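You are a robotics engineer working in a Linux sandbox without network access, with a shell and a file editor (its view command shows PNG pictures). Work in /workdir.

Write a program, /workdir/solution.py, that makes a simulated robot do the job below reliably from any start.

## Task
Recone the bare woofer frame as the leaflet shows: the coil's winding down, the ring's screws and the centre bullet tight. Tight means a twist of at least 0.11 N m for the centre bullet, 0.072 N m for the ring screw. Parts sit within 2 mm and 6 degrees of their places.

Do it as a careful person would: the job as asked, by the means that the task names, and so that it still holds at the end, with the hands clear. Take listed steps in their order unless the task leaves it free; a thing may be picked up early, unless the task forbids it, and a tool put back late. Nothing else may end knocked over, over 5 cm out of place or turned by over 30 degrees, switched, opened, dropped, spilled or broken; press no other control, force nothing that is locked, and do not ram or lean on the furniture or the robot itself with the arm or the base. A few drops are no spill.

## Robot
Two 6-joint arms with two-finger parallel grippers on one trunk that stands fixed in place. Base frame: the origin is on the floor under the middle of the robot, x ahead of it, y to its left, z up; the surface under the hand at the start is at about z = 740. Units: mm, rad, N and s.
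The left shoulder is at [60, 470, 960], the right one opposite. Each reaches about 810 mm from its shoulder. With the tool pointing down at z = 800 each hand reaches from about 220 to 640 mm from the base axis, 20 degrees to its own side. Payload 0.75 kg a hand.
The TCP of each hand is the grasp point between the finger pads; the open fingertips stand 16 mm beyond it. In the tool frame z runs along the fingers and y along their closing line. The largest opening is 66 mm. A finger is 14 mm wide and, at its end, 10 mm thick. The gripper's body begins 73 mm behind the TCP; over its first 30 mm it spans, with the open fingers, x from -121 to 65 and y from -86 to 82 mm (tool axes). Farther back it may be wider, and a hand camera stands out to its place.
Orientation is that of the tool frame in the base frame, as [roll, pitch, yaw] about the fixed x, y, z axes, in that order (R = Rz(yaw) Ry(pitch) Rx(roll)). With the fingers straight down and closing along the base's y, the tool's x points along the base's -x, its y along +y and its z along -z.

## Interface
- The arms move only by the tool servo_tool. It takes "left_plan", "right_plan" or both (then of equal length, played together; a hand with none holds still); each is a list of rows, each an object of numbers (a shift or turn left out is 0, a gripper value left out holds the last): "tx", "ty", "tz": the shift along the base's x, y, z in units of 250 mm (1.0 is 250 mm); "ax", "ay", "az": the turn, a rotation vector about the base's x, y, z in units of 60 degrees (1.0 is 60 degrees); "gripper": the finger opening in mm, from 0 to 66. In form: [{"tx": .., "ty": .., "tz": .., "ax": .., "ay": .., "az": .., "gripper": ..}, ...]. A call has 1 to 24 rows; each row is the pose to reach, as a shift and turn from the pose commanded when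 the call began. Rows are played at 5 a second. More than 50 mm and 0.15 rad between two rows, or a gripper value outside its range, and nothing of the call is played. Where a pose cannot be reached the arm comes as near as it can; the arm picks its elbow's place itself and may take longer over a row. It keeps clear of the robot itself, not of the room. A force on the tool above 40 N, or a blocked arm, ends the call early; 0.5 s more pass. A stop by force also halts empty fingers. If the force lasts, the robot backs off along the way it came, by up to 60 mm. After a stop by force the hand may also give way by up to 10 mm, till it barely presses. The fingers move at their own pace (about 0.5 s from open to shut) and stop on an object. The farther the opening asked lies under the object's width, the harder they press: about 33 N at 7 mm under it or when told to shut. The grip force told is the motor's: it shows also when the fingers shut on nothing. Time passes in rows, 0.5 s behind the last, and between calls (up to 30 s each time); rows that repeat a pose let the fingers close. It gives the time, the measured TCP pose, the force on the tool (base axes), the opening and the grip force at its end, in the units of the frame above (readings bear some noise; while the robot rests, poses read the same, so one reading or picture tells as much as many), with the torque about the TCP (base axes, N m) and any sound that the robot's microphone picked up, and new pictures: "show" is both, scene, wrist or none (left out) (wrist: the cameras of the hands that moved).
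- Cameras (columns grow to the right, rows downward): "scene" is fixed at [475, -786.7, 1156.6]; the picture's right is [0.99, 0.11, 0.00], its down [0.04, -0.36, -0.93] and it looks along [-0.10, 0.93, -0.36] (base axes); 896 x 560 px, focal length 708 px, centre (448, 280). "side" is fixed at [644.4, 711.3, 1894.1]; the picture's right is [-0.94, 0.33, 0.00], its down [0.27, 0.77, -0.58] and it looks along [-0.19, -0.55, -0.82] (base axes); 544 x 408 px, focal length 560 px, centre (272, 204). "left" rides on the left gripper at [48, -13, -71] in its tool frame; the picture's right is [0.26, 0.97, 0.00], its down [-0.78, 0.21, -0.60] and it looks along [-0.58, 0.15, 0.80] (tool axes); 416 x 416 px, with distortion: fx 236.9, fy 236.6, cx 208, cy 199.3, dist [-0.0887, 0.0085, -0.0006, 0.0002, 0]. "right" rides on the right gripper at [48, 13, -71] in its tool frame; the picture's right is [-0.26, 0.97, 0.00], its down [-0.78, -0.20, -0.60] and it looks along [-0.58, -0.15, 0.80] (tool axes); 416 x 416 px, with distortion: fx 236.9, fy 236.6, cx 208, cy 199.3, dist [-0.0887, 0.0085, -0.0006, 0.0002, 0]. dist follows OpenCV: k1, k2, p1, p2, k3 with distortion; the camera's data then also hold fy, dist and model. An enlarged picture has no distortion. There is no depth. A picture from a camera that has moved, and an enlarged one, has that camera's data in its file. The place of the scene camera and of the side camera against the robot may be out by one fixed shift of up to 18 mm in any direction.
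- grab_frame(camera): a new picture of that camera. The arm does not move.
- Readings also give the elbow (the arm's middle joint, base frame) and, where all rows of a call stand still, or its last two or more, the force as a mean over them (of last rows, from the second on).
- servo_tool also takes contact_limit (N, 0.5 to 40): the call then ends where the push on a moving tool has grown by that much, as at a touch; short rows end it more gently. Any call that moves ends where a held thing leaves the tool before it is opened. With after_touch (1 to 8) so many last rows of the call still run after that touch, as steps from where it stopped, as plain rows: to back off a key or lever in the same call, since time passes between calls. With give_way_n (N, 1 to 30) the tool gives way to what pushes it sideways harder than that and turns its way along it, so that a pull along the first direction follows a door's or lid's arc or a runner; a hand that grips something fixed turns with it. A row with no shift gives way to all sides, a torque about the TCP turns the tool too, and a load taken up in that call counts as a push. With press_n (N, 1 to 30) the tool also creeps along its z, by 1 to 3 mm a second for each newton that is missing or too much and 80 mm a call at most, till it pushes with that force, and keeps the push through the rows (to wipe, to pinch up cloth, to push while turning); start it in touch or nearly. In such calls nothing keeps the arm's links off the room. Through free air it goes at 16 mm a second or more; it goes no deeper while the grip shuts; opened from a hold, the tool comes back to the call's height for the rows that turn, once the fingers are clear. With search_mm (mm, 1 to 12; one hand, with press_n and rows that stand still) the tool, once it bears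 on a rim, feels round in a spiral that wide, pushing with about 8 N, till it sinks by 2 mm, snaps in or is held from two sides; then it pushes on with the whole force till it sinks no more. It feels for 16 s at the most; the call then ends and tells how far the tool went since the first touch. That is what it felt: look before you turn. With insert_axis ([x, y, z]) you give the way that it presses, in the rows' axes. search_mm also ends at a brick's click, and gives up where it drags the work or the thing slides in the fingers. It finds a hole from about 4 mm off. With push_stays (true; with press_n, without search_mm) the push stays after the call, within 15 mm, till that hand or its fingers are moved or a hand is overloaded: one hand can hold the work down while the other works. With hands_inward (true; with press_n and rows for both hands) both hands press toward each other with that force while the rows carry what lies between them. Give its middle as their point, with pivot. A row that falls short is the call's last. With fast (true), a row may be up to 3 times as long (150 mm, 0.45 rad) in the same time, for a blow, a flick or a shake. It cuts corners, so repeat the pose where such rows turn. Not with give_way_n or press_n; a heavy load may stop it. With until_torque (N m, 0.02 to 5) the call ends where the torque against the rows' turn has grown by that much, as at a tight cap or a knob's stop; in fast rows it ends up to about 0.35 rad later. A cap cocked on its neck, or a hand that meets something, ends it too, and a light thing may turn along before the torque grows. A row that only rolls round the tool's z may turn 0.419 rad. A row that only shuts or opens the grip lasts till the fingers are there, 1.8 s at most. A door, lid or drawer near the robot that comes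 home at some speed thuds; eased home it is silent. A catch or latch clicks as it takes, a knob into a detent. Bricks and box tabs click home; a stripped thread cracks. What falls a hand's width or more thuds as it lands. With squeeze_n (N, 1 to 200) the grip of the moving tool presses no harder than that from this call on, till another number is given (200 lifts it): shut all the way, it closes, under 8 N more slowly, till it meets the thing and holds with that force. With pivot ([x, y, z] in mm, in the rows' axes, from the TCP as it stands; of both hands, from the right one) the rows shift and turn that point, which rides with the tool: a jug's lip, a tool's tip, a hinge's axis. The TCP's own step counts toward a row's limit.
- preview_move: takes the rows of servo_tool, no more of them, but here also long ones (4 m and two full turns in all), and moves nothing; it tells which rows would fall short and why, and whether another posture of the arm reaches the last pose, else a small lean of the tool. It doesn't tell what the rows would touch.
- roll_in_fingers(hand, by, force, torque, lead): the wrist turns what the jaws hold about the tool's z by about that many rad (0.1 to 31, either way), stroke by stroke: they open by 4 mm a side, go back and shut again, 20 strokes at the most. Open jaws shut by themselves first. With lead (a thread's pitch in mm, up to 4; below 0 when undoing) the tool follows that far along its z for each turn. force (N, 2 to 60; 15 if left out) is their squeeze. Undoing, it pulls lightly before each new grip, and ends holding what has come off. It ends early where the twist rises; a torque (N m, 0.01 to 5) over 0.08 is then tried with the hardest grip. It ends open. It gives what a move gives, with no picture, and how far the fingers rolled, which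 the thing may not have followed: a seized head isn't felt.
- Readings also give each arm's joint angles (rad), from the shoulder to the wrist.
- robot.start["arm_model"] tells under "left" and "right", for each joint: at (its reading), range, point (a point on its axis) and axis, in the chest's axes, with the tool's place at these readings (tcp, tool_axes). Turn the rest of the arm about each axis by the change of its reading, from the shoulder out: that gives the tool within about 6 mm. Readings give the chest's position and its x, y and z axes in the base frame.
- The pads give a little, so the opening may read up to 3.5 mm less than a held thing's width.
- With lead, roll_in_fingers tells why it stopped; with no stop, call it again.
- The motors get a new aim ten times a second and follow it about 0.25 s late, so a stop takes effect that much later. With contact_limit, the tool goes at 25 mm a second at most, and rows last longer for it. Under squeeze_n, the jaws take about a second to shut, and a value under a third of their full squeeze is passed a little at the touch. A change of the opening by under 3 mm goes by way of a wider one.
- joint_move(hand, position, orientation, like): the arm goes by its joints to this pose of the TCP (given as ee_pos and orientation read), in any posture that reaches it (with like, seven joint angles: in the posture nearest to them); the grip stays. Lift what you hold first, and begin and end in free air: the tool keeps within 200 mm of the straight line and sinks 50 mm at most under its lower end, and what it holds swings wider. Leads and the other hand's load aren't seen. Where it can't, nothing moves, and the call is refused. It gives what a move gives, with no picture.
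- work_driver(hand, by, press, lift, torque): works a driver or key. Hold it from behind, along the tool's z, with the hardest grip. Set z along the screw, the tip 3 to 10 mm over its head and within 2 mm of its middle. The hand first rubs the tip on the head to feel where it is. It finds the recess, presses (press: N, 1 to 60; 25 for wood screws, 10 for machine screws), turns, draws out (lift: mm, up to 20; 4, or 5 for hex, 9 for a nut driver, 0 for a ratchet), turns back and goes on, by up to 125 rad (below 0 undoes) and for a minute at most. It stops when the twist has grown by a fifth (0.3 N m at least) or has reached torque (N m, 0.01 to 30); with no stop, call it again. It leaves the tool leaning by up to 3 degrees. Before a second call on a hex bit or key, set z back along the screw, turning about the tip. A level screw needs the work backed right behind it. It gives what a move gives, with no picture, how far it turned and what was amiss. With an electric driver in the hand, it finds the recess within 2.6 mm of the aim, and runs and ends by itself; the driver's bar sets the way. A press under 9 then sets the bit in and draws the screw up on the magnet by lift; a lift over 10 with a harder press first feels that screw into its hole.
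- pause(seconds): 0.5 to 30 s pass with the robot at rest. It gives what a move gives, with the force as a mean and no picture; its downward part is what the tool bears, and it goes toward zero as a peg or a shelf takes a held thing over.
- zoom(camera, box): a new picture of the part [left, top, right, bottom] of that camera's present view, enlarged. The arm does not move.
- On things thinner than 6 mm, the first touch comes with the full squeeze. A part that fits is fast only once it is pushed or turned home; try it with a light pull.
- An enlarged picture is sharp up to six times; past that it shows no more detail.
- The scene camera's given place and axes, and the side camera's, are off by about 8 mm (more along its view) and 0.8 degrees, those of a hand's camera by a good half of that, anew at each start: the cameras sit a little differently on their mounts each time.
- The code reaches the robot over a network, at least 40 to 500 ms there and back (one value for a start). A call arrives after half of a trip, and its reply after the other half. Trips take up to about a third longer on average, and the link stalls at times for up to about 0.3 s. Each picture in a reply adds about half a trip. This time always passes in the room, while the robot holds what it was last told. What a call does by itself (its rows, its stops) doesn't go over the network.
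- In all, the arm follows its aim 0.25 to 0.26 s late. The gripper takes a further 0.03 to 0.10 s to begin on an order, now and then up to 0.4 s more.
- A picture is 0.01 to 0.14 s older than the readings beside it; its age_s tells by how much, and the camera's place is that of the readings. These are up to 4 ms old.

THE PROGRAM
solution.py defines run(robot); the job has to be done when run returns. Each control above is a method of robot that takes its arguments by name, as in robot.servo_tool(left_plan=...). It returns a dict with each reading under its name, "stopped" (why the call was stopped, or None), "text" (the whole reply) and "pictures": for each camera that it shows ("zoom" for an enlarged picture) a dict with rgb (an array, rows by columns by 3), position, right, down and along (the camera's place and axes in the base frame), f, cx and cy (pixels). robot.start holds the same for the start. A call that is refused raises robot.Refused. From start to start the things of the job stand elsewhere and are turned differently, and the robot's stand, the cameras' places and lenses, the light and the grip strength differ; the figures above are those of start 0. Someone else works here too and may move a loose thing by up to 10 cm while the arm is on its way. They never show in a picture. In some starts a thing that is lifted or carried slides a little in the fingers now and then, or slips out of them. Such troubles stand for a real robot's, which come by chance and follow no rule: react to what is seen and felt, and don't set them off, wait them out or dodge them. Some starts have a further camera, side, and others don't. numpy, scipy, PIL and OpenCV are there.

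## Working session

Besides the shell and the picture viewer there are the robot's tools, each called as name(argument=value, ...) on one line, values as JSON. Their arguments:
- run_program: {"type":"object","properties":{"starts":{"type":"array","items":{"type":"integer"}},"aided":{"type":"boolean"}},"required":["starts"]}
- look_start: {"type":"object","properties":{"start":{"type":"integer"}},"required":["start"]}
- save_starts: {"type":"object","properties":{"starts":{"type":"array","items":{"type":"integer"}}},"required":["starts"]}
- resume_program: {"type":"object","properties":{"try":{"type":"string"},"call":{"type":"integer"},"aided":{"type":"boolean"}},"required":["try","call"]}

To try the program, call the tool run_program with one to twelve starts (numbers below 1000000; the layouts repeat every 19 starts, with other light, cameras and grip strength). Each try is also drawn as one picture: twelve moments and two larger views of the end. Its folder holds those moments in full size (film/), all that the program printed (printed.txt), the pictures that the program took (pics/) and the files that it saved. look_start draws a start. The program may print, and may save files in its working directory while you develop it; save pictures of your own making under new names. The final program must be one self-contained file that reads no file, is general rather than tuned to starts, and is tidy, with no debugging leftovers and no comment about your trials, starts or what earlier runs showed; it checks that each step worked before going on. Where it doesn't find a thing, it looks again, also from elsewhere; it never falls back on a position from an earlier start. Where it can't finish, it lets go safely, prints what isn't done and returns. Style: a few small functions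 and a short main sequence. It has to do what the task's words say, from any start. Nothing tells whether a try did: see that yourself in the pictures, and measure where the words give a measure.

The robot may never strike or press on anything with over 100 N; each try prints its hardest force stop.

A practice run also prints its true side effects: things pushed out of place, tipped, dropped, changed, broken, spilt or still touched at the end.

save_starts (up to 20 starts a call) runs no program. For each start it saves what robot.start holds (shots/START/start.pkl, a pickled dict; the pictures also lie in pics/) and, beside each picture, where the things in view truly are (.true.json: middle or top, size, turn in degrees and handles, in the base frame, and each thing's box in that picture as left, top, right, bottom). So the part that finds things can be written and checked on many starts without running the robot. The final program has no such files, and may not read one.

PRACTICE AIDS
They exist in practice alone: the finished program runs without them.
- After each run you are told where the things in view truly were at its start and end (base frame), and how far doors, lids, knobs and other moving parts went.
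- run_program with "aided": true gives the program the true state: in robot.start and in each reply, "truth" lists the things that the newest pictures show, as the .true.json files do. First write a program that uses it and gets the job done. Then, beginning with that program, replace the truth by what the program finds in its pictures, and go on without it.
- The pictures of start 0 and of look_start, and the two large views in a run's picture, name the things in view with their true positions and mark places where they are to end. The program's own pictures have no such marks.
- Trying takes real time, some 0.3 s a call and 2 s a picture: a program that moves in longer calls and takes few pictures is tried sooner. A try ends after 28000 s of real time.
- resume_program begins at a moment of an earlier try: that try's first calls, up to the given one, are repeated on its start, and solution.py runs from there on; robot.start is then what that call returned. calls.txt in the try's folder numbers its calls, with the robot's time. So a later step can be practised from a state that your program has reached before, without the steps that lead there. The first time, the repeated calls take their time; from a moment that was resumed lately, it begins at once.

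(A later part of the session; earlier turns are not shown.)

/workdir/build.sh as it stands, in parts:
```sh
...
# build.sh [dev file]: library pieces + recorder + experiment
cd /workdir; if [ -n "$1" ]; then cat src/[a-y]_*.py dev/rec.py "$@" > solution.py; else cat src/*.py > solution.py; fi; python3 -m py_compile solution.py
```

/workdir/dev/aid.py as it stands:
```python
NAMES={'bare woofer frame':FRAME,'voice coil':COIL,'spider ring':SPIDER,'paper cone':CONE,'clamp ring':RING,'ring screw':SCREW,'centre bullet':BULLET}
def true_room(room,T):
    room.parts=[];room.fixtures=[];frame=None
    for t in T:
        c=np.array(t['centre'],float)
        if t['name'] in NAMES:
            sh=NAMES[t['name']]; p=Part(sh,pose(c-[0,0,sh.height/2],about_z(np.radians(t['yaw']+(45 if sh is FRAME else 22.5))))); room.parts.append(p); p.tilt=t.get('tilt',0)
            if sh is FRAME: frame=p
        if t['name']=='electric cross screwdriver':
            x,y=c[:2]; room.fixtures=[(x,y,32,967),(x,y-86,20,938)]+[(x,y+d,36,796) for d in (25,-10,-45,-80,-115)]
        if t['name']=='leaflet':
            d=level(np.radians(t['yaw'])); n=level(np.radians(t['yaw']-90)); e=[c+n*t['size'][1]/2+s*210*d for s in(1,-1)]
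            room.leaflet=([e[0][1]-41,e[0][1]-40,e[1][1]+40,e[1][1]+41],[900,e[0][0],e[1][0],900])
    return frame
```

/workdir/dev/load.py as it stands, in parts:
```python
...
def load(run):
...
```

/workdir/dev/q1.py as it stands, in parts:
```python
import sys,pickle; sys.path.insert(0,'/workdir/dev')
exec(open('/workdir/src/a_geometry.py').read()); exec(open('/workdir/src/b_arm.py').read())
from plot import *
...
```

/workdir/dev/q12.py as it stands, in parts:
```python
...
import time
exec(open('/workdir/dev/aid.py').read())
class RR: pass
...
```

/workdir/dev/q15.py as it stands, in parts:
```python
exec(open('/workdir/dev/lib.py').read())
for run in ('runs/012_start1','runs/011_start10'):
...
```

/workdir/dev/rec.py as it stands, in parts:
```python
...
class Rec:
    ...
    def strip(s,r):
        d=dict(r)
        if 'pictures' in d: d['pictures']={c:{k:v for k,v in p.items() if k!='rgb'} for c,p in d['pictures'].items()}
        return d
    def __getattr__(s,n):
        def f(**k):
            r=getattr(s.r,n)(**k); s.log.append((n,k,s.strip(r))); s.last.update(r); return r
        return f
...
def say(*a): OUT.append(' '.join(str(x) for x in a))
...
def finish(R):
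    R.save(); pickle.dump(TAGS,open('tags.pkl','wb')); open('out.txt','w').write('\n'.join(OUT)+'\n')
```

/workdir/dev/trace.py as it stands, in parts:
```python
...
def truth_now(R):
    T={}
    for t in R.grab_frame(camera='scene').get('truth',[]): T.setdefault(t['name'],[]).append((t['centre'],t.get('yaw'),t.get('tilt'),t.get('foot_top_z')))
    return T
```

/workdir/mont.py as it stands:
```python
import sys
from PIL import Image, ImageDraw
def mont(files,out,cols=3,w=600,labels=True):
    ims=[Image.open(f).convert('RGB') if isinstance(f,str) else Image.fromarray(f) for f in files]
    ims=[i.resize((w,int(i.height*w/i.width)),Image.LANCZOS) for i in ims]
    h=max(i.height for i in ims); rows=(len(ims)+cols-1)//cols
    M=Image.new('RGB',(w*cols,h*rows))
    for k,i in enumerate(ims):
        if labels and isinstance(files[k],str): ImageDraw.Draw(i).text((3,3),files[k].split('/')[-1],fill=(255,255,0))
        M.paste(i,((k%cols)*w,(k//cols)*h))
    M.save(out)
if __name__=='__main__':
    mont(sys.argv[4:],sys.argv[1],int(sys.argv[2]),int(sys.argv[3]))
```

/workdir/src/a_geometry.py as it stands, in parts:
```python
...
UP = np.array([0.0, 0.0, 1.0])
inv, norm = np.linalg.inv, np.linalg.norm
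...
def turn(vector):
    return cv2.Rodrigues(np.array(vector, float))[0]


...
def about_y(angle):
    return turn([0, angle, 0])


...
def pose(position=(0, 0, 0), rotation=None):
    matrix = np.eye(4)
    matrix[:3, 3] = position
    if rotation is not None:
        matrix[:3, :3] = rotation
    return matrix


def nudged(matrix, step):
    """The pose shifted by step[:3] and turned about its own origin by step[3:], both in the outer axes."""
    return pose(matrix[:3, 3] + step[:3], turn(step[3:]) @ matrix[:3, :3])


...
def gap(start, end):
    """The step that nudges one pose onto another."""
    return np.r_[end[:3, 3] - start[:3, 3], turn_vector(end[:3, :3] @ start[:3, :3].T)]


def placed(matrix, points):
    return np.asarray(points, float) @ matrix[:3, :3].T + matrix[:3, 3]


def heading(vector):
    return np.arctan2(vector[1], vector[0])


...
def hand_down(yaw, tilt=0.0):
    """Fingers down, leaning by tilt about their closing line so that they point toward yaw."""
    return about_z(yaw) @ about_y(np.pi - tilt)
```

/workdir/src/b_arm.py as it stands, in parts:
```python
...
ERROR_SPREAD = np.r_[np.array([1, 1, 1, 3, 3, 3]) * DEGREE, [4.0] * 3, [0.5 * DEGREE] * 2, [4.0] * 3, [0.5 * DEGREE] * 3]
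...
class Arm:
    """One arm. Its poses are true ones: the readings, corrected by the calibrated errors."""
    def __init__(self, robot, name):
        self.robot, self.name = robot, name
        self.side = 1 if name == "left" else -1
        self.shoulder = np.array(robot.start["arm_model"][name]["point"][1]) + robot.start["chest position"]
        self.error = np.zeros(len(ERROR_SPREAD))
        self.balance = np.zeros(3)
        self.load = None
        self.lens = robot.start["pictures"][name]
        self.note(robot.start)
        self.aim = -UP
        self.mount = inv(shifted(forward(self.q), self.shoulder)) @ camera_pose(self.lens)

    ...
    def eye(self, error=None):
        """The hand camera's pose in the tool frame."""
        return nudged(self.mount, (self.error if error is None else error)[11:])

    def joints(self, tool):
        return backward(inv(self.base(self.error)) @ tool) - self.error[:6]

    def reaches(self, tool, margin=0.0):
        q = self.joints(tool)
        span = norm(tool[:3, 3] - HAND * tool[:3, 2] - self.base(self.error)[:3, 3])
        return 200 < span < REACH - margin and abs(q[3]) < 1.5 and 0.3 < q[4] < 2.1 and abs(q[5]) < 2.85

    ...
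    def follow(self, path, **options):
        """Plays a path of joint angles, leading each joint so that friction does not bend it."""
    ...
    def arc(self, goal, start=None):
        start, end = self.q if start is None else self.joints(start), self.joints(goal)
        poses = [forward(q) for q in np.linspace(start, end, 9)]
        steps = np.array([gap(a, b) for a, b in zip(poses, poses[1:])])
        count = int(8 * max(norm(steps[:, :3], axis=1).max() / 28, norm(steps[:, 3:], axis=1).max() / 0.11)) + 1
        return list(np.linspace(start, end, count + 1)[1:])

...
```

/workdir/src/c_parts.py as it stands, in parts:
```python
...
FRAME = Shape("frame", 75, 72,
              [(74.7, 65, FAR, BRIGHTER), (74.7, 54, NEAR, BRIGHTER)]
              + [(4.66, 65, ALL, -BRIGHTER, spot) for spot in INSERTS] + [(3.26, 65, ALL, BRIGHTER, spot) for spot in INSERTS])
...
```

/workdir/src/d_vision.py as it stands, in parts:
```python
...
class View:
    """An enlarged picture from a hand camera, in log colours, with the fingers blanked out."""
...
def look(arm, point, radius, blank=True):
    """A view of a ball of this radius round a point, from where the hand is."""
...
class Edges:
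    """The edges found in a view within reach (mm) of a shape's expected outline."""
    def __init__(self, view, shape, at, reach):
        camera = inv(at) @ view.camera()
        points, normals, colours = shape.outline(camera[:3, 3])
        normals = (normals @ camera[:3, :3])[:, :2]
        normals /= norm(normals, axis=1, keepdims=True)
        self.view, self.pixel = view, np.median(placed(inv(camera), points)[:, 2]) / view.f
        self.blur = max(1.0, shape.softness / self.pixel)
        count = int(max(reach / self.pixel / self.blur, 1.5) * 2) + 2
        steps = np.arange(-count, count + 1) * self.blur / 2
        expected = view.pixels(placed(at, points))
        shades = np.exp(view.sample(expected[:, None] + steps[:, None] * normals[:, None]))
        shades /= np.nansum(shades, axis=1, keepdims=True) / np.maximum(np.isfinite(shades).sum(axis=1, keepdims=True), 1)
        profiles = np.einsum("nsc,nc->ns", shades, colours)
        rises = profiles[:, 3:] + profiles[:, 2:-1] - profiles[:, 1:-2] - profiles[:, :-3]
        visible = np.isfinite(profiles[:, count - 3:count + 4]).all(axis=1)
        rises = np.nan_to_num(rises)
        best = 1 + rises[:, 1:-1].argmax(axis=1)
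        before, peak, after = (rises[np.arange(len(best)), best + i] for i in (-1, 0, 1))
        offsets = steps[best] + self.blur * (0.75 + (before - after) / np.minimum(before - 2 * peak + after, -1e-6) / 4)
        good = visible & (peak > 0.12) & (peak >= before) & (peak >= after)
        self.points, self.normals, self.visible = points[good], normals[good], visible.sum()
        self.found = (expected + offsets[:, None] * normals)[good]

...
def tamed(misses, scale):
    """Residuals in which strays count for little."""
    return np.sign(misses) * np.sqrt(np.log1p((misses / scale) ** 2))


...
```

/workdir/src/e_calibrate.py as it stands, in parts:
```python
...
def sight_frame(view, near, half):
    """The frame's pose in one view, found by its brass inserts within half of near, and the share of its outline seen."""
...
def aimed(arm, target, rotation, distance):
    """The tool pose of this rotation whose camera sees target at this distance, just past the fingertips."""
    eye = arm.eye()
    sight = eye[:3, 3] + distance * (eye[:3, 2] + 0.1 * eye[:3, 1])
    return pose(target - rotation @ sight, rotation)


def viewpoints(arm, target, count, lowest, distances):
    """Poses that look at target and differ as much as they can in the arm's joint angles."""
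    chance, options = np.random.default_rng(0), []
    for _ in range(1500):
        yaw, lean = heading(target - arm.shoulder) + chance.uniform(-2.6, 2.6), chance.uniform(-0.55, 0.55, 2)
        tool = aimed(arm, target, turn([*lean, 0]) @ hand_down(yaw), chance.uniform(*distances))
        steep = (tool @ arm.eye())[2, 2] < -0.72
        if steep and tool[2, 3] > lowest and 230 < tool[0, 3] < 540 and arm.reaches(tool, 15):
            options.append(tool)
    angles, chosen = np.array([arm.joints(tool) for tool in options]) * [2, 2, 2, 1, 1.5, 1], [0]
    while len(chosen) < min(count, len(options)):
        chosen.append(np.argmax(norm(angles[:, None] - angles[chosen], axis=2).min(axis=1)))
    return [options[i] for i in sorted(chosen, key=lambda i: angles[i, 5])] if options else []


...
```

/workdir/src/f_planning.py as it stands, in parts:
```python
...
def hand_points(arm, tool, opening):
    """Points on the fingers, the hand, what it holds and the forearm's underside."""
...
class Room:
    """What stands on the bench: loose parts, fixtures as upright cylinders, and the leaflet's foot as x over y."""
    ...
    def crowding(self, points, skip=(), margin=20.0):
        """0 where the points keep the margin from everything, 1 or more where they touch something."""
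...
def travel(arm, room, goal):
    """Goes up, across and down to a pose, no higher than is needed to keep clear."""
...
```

```bash
cd /workdir && ls -la --time-style=full-iso runs/023_start1 runs/023_start1/pics | head -40; tail -5 runs/023_start1/calls.txt; for r in 012 015 017 018 021 022 023; do echo $r $(wc -l < runs/${r}_start1/calls.txt) $(tail -1 runs/${r}_start1/calls.txt | cut -c1-80); done; cat runs/023_start1/printed.txt | tail -20
```

```text
runs/023_start1:
total 2016
drwxr-xr-x  4 agent agent    4096 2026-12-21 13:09:52.647593239 +0000 .
drwxr-xr-x 26 agent agent    4096 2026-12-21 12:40:33.819488689 +0000 ..
-rw-r--r--  1 agent agent     616 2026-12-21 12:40:58.281553456 +0000 cal.pkl
-rw-r--r--  1 agent agent   13776 1970-01-01 00:00:00.000000000 +0000 calls.txt
drwxr-xr-x  2 agent agent    4096 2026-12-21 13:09:52.583593236 +0000 film
-rw-r--r--  1 agent agent 1015603 1970-01-01 00:00:00.000000000 +0000 film.png
-rw-r--r--  1 agent agent  954367 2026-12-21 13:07:43.295585550 +0000 log.pkl
-rw-r--r--  1 agent agent    7036 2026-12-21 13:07:43.302978526 +0000 out.txt
drwxr-xr-x  2 agent agent    4096 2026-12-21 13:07:43.244529528 +0000 pics
-rw-r--r--  1 agent agent       0 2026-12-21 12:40:34.516848370 +0000 printed.txt
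-rw-r--r--  1 agent agent   41210 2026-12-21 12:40:33.828316683 +0000 solution.py
-rw-r--r--  1 agent agent       5 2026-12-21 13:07:43.302885285 +0000 tags.pkl

runs/023_start1/pics:
total 4984
drwxr-xr-x 2 agent agent   4096 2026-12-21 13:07:43.244529528 +0000 .
drwxr-xr-x 4 agent agent   4096 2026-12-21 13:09:52.647593239 +0000 ..
-rw-r--r-- 1 agent agent    192 1970-01-01 00:00:00.000000000 +0000 463_zoom.json
-rw-r--r-- 1 agent agent 204953 1970-01-01 00:00:00.000000000 +0000 463_zoom.png
-rw-r--r-- 1 agent agent    195 1970-01-01 00:00:00.000000000 +0000 478_scene.json
-rw-r--r-- 1 agent agent 605876 1970-01-01 00:00:00.000000000 +0000 478_scene.png
-rw-r--r-- 1 agent agent    195 1970-01-01 00:00:00.000000000 +0000 505_scene.json
-rw-r--r-- 1 agent agent 605605 1970-01-01 00:00:00.000000000 +0000 505_scene.png
-rw-r--r-- 1 agent agent    195 1970-01-01 00:00:00.000000000 +0000 532_scene.json
-rw-r--r-- 1 agent agent 605996 1970-01-01 00:00:00.000000000 +0000 532_scene.png
-rw-r--r-- 1 agent agent    195 1970-01-01 00:00:00.000000000 +0000 561_scene.json
-rw-r--r-- 1 agent agent 605625 1970-01-01 00:00:00.000000000 +0000 561_scene.png
-rw-r--r-- 1 agent agent    194 1970-01-01 00:00:00.000000000 +0000 592_scene.json
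-rw-r--r-- 1 agent agent 604660 1970-01-01 00:00:00.000000000 +0000 592_scene.png
-rw-r--r-- 1 agent agent    195 1970-01-01 00:00:00.000000000 +0000 623_scene.json
-rw-r--r-- 1 agent agent 605949 1970-01-01 00:00:00.000000000 +0000 623_scene.png
-rw-r--r-- 1 agent agent    195 1970-01-01 00:00:00.000000000 +0000 650_scene.json
-rw-r--r-- 1 agent agent 605533 1970-01-01 00:00:00.000000000 +0000 650_scene.png
-rw-r--r-- 1 agent agent    194 1970-01-01 00:00:00.000000000 +0000 681_scene.json
-rw-r--r-- 1 agent agent 605406 1970-01-01 00:00:00.000000000 +0000 681_scene.png
619 1193.4 s servo_tool
620 1194.7 s servo_tool
621 1195.9 s servo_tool
622 1197.3 s servo_tool
623 1197.6 s grab_frame
012 181 181 302.7 s zoom
015 230 230 370.9 s servo_tool
017 281 281 443.2 s grab_frame
018 303 303 591.8 s zoom
021 405 405 884.2 s zoom
022 457 457 969.3 s grab_frame
023 623 623 1197.6 s grab_frame
```

```bash
cd /workdir
python3 - <<'E'
import json,glob,numpy as np
for s in range(19):
    T=[]
    for f in glob.glob(f'/workdir/shots/{s}/**/*.true.json',recursive=True):
        d=json.load(open(f)); d=d if isinstance(d,list) else d.get('things',d.get('truth'))
        for t in d:
            k=(t['name'],tuple(t.get('centre',[])))
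            if k not in [x[0] for x in T]: T.append((k,t))
    if s==0:
        for k,t in T: print({a:b for a,b in t.items() if a!='box'})
    print(s,' '.join(f"{k[0].split()[-1][:4]}({int(k[1][0])},{int(k[1][1])}{',t%d'%t['tilt'] if t.get('tilt') else ''})" for k,t in T if k[1] and k[0] in('bare woofer frame','voice coil','spider ring','paper cone','clamp ring','ring screw','centre bullet','electric cross screwdriver','leaflet')), [t['yaw'] for k,t in T if k[0]=='electric cross screwdriver'])
E
```

```text
{'name': 'bare woofer frame', 'centre': [360.0, -36.0, 776.0], 'size': [149.0, 149.0, 72.0], 'yaw': -84.0, 'tilt': 0, 'foot_top_z': [740.0, 812.0]}
{'name': 'voice coil', 'centre': [370.0, 335.0, 760.0], 'size': [29.0, 29.0, 40.0], 'yaw': 162.0, 'tilt': 0, 'foot_top_z': [740.0, 780.0]}
{'name': 'spider ring', 'centre': [331.0, 232.0, 754.0], 'size': [58.0, 58.0, 8.0], 'yaw': -90.0, 'tilt': 0, 'foot_top_z': [750.0, 758.0]}
{'name': 'paper cone', 'centre': [497.0, 289.0, 754.0], 'size': [123.0, 123.0, 28.0], 'yaw': -97.0, 'tilt': 0, 'foot_top_z': [740.0, 768.0]}
{'name': 'clamp ring', 'centre': [356.0, -215.0, 744.0], 'size': [150.0, 150.0, 8.0], 'yaw': -88.0, 'tilt': 0, 'foot_top_z': [740.0, 748.0]}
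{'name': 'centre bullet', 'centre': [605.0, -184.0, 777.0], 'size': [23.0, 23.0, 74.0], 'yaw': -32.0, 'tilt': 0, 'foot_top_z': [740.0, 814.0]}
{'name': 'ring screw', 'centre': [470.0, -179.0, 749.0], 'size': [9.0, 9.0, 18.0], 'yaw': -28.0, 'tilt': 0, 'foot_top_z': [740.0, 758.0]}
{'name': 'ring screw', 'centre': [520.0, 70.0, 749.0], 'size': [9.0, 9.0, 18.0], 'yaw': -96.0, 'tilt': 0, 'foot_top_z': [740.0, 758.0]}
{'name': 'ring screw', 'centre': [472.0, -54.0, 749.0], 'size': [9.0, 9.0, 18.0], 'yaw': 24.0, 'tilt': 0, 'foot_top_z': [740.0, 758.0]}
{'name': 'ring screw', 'centre': [468.0, -250.0, 749.0], 'size': [9.0, 9.0, 18.0], 'yaw': -104.0, 'tilt': 0, 'foot_top_z': [740.0, 758.0]}
{'name': 'electric cross screwdriver', 'centre': [549.0, -247.0, 899.0], 'size': [42.0, 42.0, 134.0], 'yaw': -90.0, 'tilt': 0, 'foot_top_z': [832.0, 966.0]}
{'name': 'way bar (green end pushed in: it drives in; red: o', 'centre': [544.0, -247.0, 848.0], 'moves': 'slides', 'axis': [-1.0, 0.0, -0.01], 'now': 5.0, 'shut_open': [-5.0, 5.0]}
{'name': 'cross screwdriver', 'centre': [550.0, -334.0, 841.0], 'size': [32.0, 28.0, 190.0], 'yaw': -90.0, 'tilt': 1, 'foot_top_z': [746.0, 936.0]}
{'name': 'electric cross screwdriver shaft', 'centre': [550.0, -247.0, 795.0], 'moves': 'turns', 'axis': [-0.01, 0.0, 1.0], 'pivot': [550.0, -247.0, 746.0], 'now': -0.0, 'shut_open': [0.0, 360.0]}
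0 fram(360,-36) coil(370,335) ring(331,232) cone(497,289) ring(356,-215) bull(605,-184) scre(470,-179) scre(520,70) scre(472,-54) scre(468,-250) scre(549,-247) [-90.0]
1 fram(359,81) coil(403,203) ring(338,323) cone(495,355) ring(392,-195) bull(504,-91) scre(574,85) scre(382,-83) scre(560,216) scre(494,101) scre(549,-148) leaf(746,225) [-90.0]
2 fram(371,114) coil(504,117) ring(329,324) cone(470,334,t13) ring(387,-117) bull(519,179) scre(295,-64) scre(471,210) scre(491,49) scre(481,-68) scre(549,-147) [-90.0]
3 fram(395,-33) coil(346,326) ring(330,224) cone(502,287) ring(405,-257) bull(555,13) scre(563,138) scre(329,124) scre(434,-302,t44) scre(502,87) scre(549,-248) [-90.0]
4 fram(412,29) coil(373,170) ring(388,285) cone(569,221,t16) ring(446,-176) bull(591,89) scre(424,189) scre(518,8) scre(475,-80) scre(362,-79) scre(599,-198) [-90.0]
5 fram(373,53) coil(492,117) ring(333,283) cone(475,230) ring(377,-219) bull(570,113) scre(314,-57) scre(558,57) scre(483,-17) scre(462,-52) scre(549,-198) [-90.0]
6 fram(415,-112) coil(342,29) ring(335,130) cone(520,119,t4) ring(371,-304) bull(550,-53) scre(579,-105) scre(547,-91) scre(282,-98) scre(609,-137) scre(549,-348) leaf(763,-44) [-90.0]
7 fram(351,-48) coil(491,69) ring(335,230) cone(475,180) ring(401,-321) bull(480,-94) scre(294,117) scre(358,-189) scre(381,98) scre(567,175) scre(549,-248) [-90.0]
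8 fram(365,-76) coil(535,-64) ring(335,130) cone(517,114,t13) ring(385,-320) bull(573,-128) scre(297,43) scre(426,-426) scre(477,-270) scre(359,-207) scre(549,-347) [-90.0]
9 fram(368,-18) coil(324,117) ring(335,230) cone(475,180) ring(394,-254) bull(528,41) scre(376,-120) scre(596,230) scre(491,75) scre(332,-132) scre(549,-248) [-90.0]
10 fram(377,22) coil(316,398) ring(335,280) cone(464,281,t14) ring(361,-159) bull(517,156) scre(455,150) scre(472,-127) scre(421,-244) scre(479,-69) scre(549,-198) [-90.0]
11 fram(343,54) coil(418,180) ring(281,273) cone(432,289,t4) ring(320,-139) bull(490,83) scre(300,-242) scre(446,66) scre(487,193) scre(538,-5) scre(499,-198) leaf(692,25) [-90.0]
12 fram(331,-43) coil(515,28) ring(289,179) cone(449,235) ring(316,-282) bull(518,81) scre(436,-61) scre(333,-282) scre(432,-295) scre(495,-33) scre(499,-298) [-90.0]
13 fram(385,-21) coil(347,102) ring(339,224) cone(487,230,t14) ring(347,-225) bull(620,26) scre(445,-221) scre(313,-125) scre(587,-164) scre(617,97) scre(549,-248) [-90.0]
14 fram(366,-10) coil(325,119) ring(327,226) cone(498,230,t13) ring(387,-211) bull(520,57) scre(349,-216) scre(470,97) scre(407,103) scre(312,-189,t44) scre(549,-248) [-90.0]
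15 fram(356,131) coil(331,260) ring(333,327) cone(483,368) ring(383,-134) bull(475,172) scre(584,84) scre(394,-7) scre(484,-106) scre(501,117) scre(549,-148) leaf(726,243) [-90.0]
16 fram(406,19) coil(419,226) ring(335,280) cone(453,326) ring(364,-218) bull(551,242) scre(357,171) scre(378,-117) scre(476,135) scre(475,-120) scre(549,-198) leaf(744,41) [-90.0]
17 fram(403,-22) coil(569,-33) ring(335,180) cone(469,179,t14) ring(412,-326) bull(496,-188) scre(613,-105) scre(285,26) scre(406,-171) scre(370,-184) scre(549,-298) [-90.0]
18 fram(359,1) coil(561,212) ring(341,283) cone(471,342) ring(401,-202) bull(432,125) scre(405,162) scre(308,127) scre(511,55) scre(494,-23) scre(549,-198) leaf(726,179) [-90.0]
```

```bash
cd /workdir && python3 - <<'E'
import json,glob,numpy as np,pickle
ALL={}
for s in range(19):
    T=[]
    for f in glob.glob(f'/workdir/shots/{s}/**/*.true.json',recursive=True):
        d=json.load(open(f)); d=d if isinstance(d,list) else d.get('things',d.get('truth'))
        for t in d:
            k=(t['name'],tuple(t.get('centre',[])))
            if k not in [x[0] for x in T]: T.append((k,t))
    ALL[s]=[t for k,t in T]
    print(s,[(t['name'].split()[0],t['foot_top_z'],t['tilt']) for k,t in T if t['name'] in('spider ring','paper cone','voice coil','clamp ring')])
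pickle.dump(ALL,open('dev/layouts.pkl','wb'))
E
python3 mont.py v/a.png 3 620 shots/2/pics/000_scene.png shots/3/pics/000_scene.png shots/6/pics/000_scene.png shots/11/pics/000_scene.png shots/14/pics/000_scene.png shots/17/pics/000_scene.png || ls shots/2 shots/2/pics
```

```text
0 [('voice', [740.0, 780.0], 0), ('spider', [750.0, 758.0], 0), ('paper', [740.0, 768.0], 0), ('clamp', [740.0, 748.0], 0)]
1 [('voice', [740.0, 780.0], 0), ('spider', [750.0, 758.0], 0), ('paper', [740.0, 768.0], 0), ('clamp', [740.0, 748.0], 0)]
2 [('voice', [740.0, 780.0], 0), ('spider', [750.0, 758.0], 0), ('paper', [725.0, 791.0], 13), ('clamp', [740.0, 748.0], 0)]
3 [('voice', [740.0, 780.0], 0), ('spider', [750.0, 758.0], 0), ('paper', [740.0, 768.0], 0), ('clamp', [740.0, 748.0], 0)]
4 [('voice', [740.0, 780.0], 0), ('spider', [750.0, 758.0], 0), ('paper', [726.0, 792.0], 16), ('clamp', [740.0, 748.0], 0)]
5 [('voice', [740.0, 780.0], 0), ('spider', [750.0, 758.0], 0), ('paper', [748.0, 776.0], 0), ('clamp', [740.0, 748.0], 0)]
6 [('voice', [740.0, 780.0], 0), ('spider', [750.0, 758.0], 0), ('paper', [736.0, 775.0], 4), ('clamp', [740.0, 748.0], 0)]
7 [('voice', [740.0, 780.0], 0), ('spider', [750.0, 758.0], 0), ('paper', [748.0, 776.0], 0), ('clamp', [740.0, 748.0], 0)]
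8 [('voice', [740.0, 780.0], 0), ('spider', [750.0, 758.0], 0), ('paper', [730.0, 785.0], 13), ('clamp', [740.0, 748.0], 0)]
9 [('voice', [740.0, 780.0], 0), ('spider', [750.0, 758.0], 0), ('paper', [748.0, 776.0], 0), ('clamp', [740.0, 748.0], 0)]
10 [('voice', [740.0, 780.0], 0), ('spider', [750.0, 758.0], 0), ('paper', [724.0, 792.0], 14), ('clamp', [740.0, 748.0], 0)]
11 [('voice', [740.0, 780.0], 0), ('spider', [750.0, 758.0], 0), ('paper', [736.0, 774.0], 4), ('clamp', [740.0, 748.0], 0)]
12 [('voice', [740.0, 780.0], 0), ('spider', [750.0, 758.0], 0), ('paper', [740.0, 768.0], 0), ('clamp', [740.0, 748.0], 0)]
13 [('voice', [740.0, 780.0], 0), ('spider', [750.0, 758.0], 0), ('paper', [724.0, 792.0], 14), ('clamp', [740.0, 748.0], 0)]
14 [('voice', [740.0, 780.0], 0), ('spider', [750.0, 758.0], 0), ('paper', [725.0, 790.0], 13), ('clamp', [740.0, 748.0], 0)]
15 [('voice', [740.0, 780.0], 0), ('spider', [750.0, 758.0], 0), ('paper', [740.0, 768.0], 0), ('clamp', [740.0, 748.0], 0)]
16 [('voice', [740.0, 780.0], 0), ('spider', [750.0, 758.0], 0), ('paper', [740.0, 768.0], 0), ('clamp', [740.0, 748.0], 0)]
17 [('voice', [740.0, 780.0], 0), ('spider', [750.0, 758.0], 0), ('paper', [725.0, 792.0], 14), ('clamp', [740.0, 748.0], 0)]
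18 [('voice', [740.0, 780.0], 0), ('spider', [750.0, 758.0], 0), ('paper', [740.0, 768.0], 0), ('clamp', [740.0, 748.0], 0)]
```

View /workdir/v/a.png

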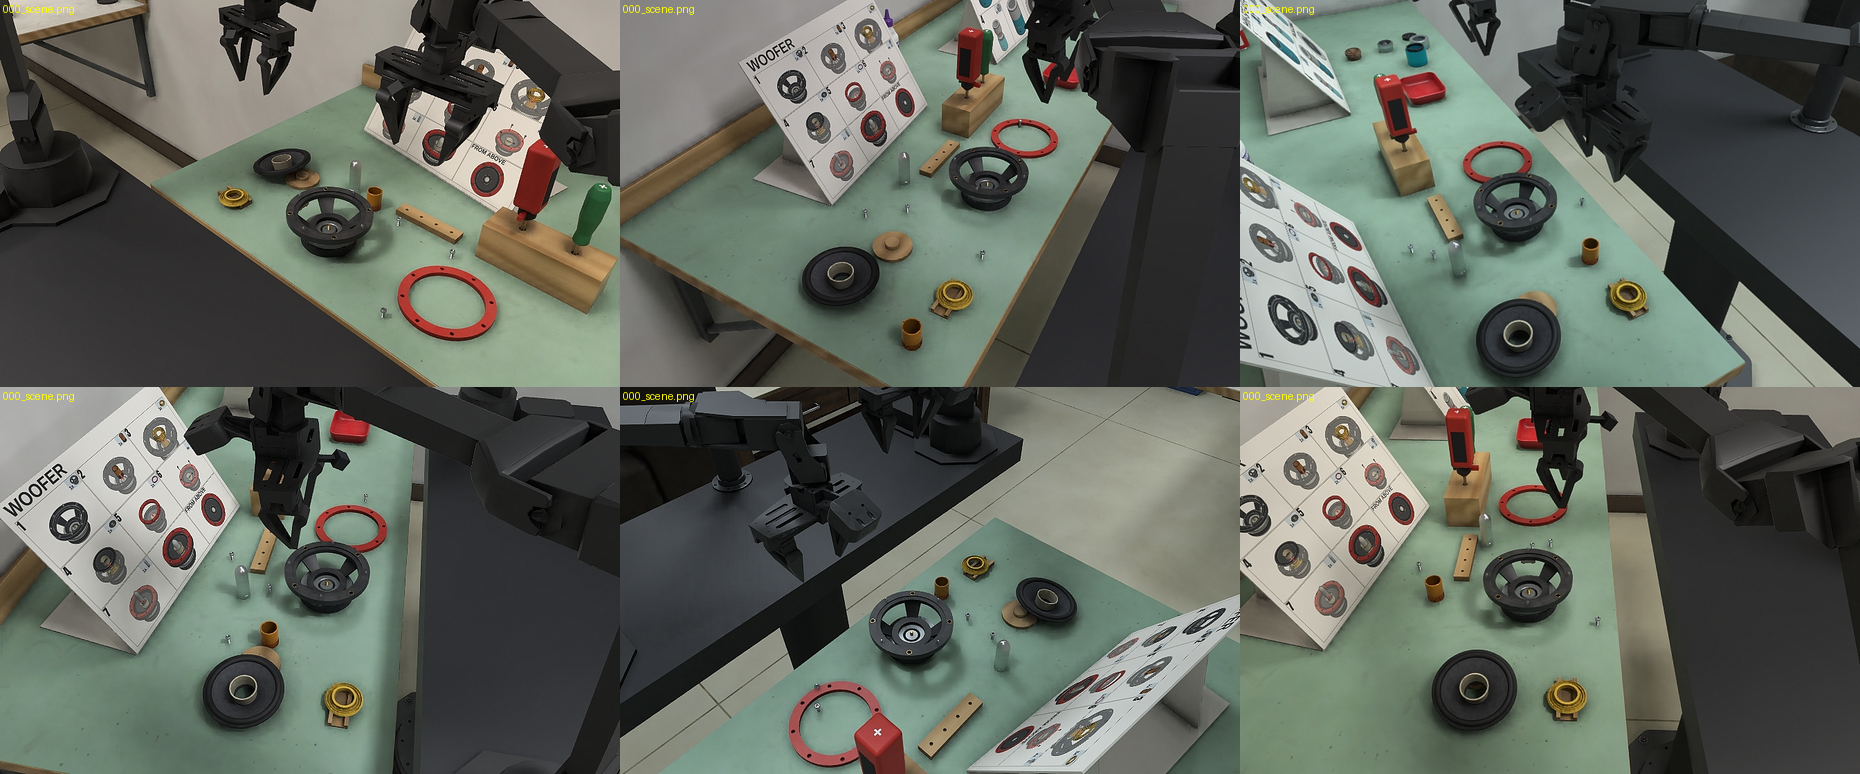

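```bash
cd /workdir && python3 - <<'E'
import re
s=open('src/e_calibrate.py').read()
i=s.index('def viewpoints')
s=s[:i]+'''def viewpoints(arm, room, target, count, distances):
    """Clear poses that look at target and differ as much as they can in the arm's joint angles."""
    chance, options = np.random.default_rng(0), []
    for _ in range(4000):
        yaw, lean = heading(target - arm.shoulder) + chance.uniform(-2.6, 2.6), chance.uniform(-0.65, 0.65, 2)
        tool = aimed(arm, target, turn([*lean, 0]) @ hand_down(yaw), chance.uniform(*distances))
        steep = (tool @ arm.eye())[2, 2] < -0.62
        if steep and tool[0, 3] > 200 and arm.reaches(tool, 10) and room.crowding(hand_points(arm, tool, 66), margin=25) == 0:
            options.append(tool)
        if len(options) > 120:
            break
    angles, chosen = np.array([arm.joints(tool) for tool in options]).reshape(-1, 6) * [2, 2, 2, 1, 1.5, 1], [0]
    while len(chosen) < min(count, len(options)):
        chosen.append(np.argmax(norm(angles[:, None] - angles[chosen], axis=2).min(axis=1)))
    return [options[i] for i in sorted(chosen, key=lambda i: angles[i, 5])] if options else []


def adjust(arms, frame, scales=(20, 2, 0.7)):
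    """Sets the arms' errors so that all their sightings show one level frame, and puts the frame there."""
    def unpack(free):
        return free[:-3].reshape(len(arms), -1) * ERROR_SPREAD, nudged(frame.at, np.r_[free[-3:-1] * 30, 0, 0, 0, free[-1] * 0.2])

    def misses(free, scale):
        errors, at = unpack(free)
        return np.concatenate([free] + [tamed(edges.misses(at if edges.shape is FRAME else arm.tool(edges.view.q, error), error), scale)
                                        for arm, error in zip(arms, errors) for edges in arm.sightings])

    free = np.r_[np.ravel([arm.error / ERROR_SPREAD for arm in arms]), 0, 0, 0]
    for scale in scales:
        free = least_squares(misses, free, args=(scale,), max_nfev=4).x
    errors, frame.at = unpack(free)
    for arm, error in zip(arms, errors):
        arm.error = error


def sight(arm, arms, frame):
    """Adds a sighting of the frame from where the hand is."""
    view = look(arm, frame.at[:3, 3] + 60 * UP, 95 if len(arm.sightings) > 1 else 140)
    at, share = sight_frame(view, frame.at, 25 if len(arm.sightings) > 1 else 70)
    if share > 0.6:
        arm.sightings.append(Edges(view, FRAME, at, 0.5))
        if norm(gap(at, frame.at)[:2]) > 4:
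            adjust(arms, frame, (20, 2))
    return view, at, share
'''
open('src/e_calibrate.py','w').write(s)
s=open('src/b_arm.py').read()
s=s.replace("        self.load = None\n","        self.load, self.sightings = None, []\n")
open('src/b_arm.py','w').write(s)
s=open('src/d_vision.py').read()
s=s.replace("self.view, self.pixel = view, np.median","self.view, self.shape, self.pixel = view, shape, np.median")
open('src/d_vision.py','w').write(s)
s=open('dev/rec.py').read()
s=s.replace("r=getattr(s.r,n)(**k); s.log.append((n,k,s.strip(r)));","t=time.time(); r=getattr(s.r,n)(**k); s.log.append((n,k,dict(s.strip(r),wall=(t,time.time(),time.process_time()))));")
open('dev/rec.py','w').write(s)
E
cat > dev/e15.py <<'E'
def station(arm,y):
    cam=pose([280,y,1150],about_y(-0.08)@np.array([[0,-1,0],[-1,0,0],[0,0,-1.]]))
    return cam@inv(arm.eye())
def tag(t,at=None,arm=None): TAGS.append((t,len(arm.robot.log)-1,at))
def park(arm,room,frame):
    target=frame.at[:3,3]+60*UP
    s=np.array([60,target[1]-arm.side*max(430,400+arm.side*target[1]),-330]); slope=np.arctan2(norm(s[:2]),-s[2])
    travel(arm,room,aimed(arm,target,hand_down(heading(s),slope-0.68),norm(s)))
def run(robot):
    R=Rec(robot); arms=[Arm(R,'left'),Arm(R,'right')]; L,Rr=arms
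    try:
        blind=Room(); room=Room(); frame=true_room(room,R.start['truth'])
        if room.leaflet==([0],[900]): room.leaflet=([0,1],[600,600])
        for arm,y in((L,330),(Rr,-110),(Rr,-330),(L,110)):
            arm.follow(arm.arc(station(arm,y)))
            for box in([0,0,232,232],[184,0,416,232]): View(arm,box); tag('station',None,arm)
        for arm in arms: park(arm,blind,frame)
        for rm,n,dist,nm in((blind,7,(250,420),'high'),(room,9,(125,210),'low')):
            for arm in arms:
                P=viewpoints(arm,rm,frame.at[:3,3]+65*UP,n,dist); say(arm.name,nm,len(P))
                for i,t in enumerate(P):
                    travel(arm,rm,t); v,at,q=sight(arm,arms,frame); tag(f'{nm} frame {q:.2f}',at,arm); say(round(q,2),gap(frame.at,at)[:3])
                    if i in(1,4): look(arm,placed(arm.tool(),[3,0,14]),50,blank=False); tag('tips',None,arm)
                park(arm,rm,frame); v,at,q=sight(arm,arms,frame); tag(f'rest frame {q:.2f}',at,arm); say('rest',round(q,2),gap(frame.at,at)[:3])
            adjust(arms,frame)
        say(truth_now(R))
    finally:
        pickle.dump(([a.error for a in arms],frame.at),open('cal.pkl','wb')); finish(R)
E
./build.sh dev/aid.py dev/e15.py && cat > dev/q16.py <<'E'
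exec(open('/workdir/dev/lib.py').read()); exec(open('/workdir/dev/aid.py').read())
import time
LAY=pickle.load(open('/workdir/dev/layouts.pkl','rb'))
src=open('/workdir/dev/e15.py').read(); exec(src[:src.index('def tag')])
st=pickle.load(open('/workdir/shots/0/start.pkl','rb'))
class R: start=st
arms=[Arm(R,'left'),Arm(R,'right')]; L,Rr=arms
for arm,y in((L,330),(Rr,-110),(Rr,-330),(L,110)): t=station(arm,y); print(t[:3,3],arm.reaches(t),arm.joints(t))
for s in (0,1,6,15,4):
    room=Room(); frame=true_room(room,LAY[s]); 
    if room.leaflet==([0],[900]): room.leaflet=([0,1],[600,600])
    for rm,n,dist,nm in((Room(),7,(250,420),'high'),(room,9,(125,210),'low')):
        for arm in arms:
            t=time.time(); P=viewpoints(arm,rm,frame.at[:3,3]+65*UP,n,dist); print(s,nm,arm.name,len(P),round(time.time()-t,1),np.array([p[2,3] for p in P]).round(),np.array([arm.joints(p)[5] for p in P]).round(1))
E
python3 dev/q16.py
```

```text
[ 289.11  329.27 1063.81] True [-0.96 -0.63  2.28  0.64  1.12  2.26]
[ 289.89 -110.24 1063.21] True [ 1.31  0.06  1.66 -0.72  1.29 -1.94]
[ 289.89 -330.24 1063.21] True [ 0.96 -0.63  2.28 -0.64  1.12 -2.26]
[ 289.11  109.27 1063.81] True [-1.31  0.06  1.65  0.72  1.29  1.94]
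0 high left 7 1.2 [1061. 1054. 1028. 1025. 1085. 1049. 1069.] [-2.8 -1.1 -0.8  0.7  1.   2.6  2.7]
0 high right 7 0.5 [1029. 1015. 1030. 1058. 1071. 1037. 1088.] [-2.5 -1.8 -0.3  0.3  1.5  2.4  2.8]
0 low left 9 0.6 [919. 883. 859. 904. 860. 912. 879. 915. 872.] [-2.6 -2.6 -1.3 -0.2  0.5  0.9  1.5  2.5  2.6]
0 low right 9 0.5 [871. 892. 862. 875. 894. 905. 881. 882. 888.] [-1.9 -1.9 -1.8 -0.5  0.1  0.2  1.4  2.   2.8]
1 high left 7 0.5 [1033. 1104. 1072. 1027. 1036. 1071. 1021.] [-2.7 -1.6 -0.   0.1  0.5  2.5  2.6]
1 high right 7 1.2 [1071. 1034. 1025. 1017. 1049. 1069. 1077.] [-2.7 -1.3 -1.3 -0.7  0.3  1.2  2.8]
1 low left 9 0.4 [888. 883. 859. 875. 888. 878. 900. 908. 888.] [-2.8 -1.2 -1.2 -0.   0.3  0.7  1.5  1.7  2.7]
1 low right 9 0.9 [866. 885. 878. 885. 868. 891. 888. 893. 903.] [-2.8 -2.1 -1.7 -0.9 -0.5  0.2  1.4  2.1  2.8]
6 high left 7 1.8 [1061. 1042. 1029. 1030. 1024. 1072. 1067.] [-2.7 -1.  -0.9  0.4  0.7  1.2  2.6]
6 high right 7 0.6 [1031. 1016. 1036. 1082. 1099. 1022. 1032.] [-2.8 -1.8 -0.7 -0.5  0.7  1.9  2.6]
6 low left 9 1.5 [879. 908. 885. 883. 859. 880. 873. 899. 868.] [-2.7 -1.9 -0.8 -0.8  0.1  0.7  0.9  2.1  2.2]
6 low right 9 0.5 [891. 860. 867. 895. 907. 885. 885. 890. 889.] [-2.  -1.8 -0.5 -0.2 -0.2  0.9  1.1  2.4  2.7]
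15 high left 7 0.4 [1048. 1049. 1083. 1095. 1071. 1027. 1049.] [-2.7 -2.5 -0.9  0.7  0.9  2.3  2.6]
15 high right 7 1.3 [1085. 1039. 1026. 1038. 1062. 1046. 1042.] [-2.8 -1.2 -1.2 -0.5  0.2  0.4  1.6]
15 low left 9 0.4 [890. 872. 862. 859. 872. 906. 879. 881. 867.] [-2.8 -2.  -1.4 -1.1  0.1  0.5  1.4  2.3  2.8]
15 low right 9 1.8 [906. 879. 896. 889. 886. 890. 891. 886. 883.] [-2.6 -1.8 -1.7 -0.9 -0.7  0.3  0.8  1.5  2.8]
4 high left 7 0.9 [1032. 1038. 1026. 1025. 1022. 1048. 1070.] [-2.8 -1.5 -0.   0.3  0.9  2.   2.5]
4 high right 7 1.3 [1106. 1050. 1031. 1051. 1059. 1036. 1051.] [-2.6 -1.5 -1.1 -0.9  0.3  1.3  2.8]
4 low left 9 0.6 [879. 872. 859. 883. 887. 879. 906. 860. 888.] [-2.7 -2.3 -1.3 -1.1  0.4  0.6  1.   1.9  2.7]
4 low right 9 0.8 [880. 862. 877. 863. 859. 913. 891. 874. 907.] [-1.9 -1.9 -0.5  0.   0.8  1.1  1.4  2.3  2.6]
```

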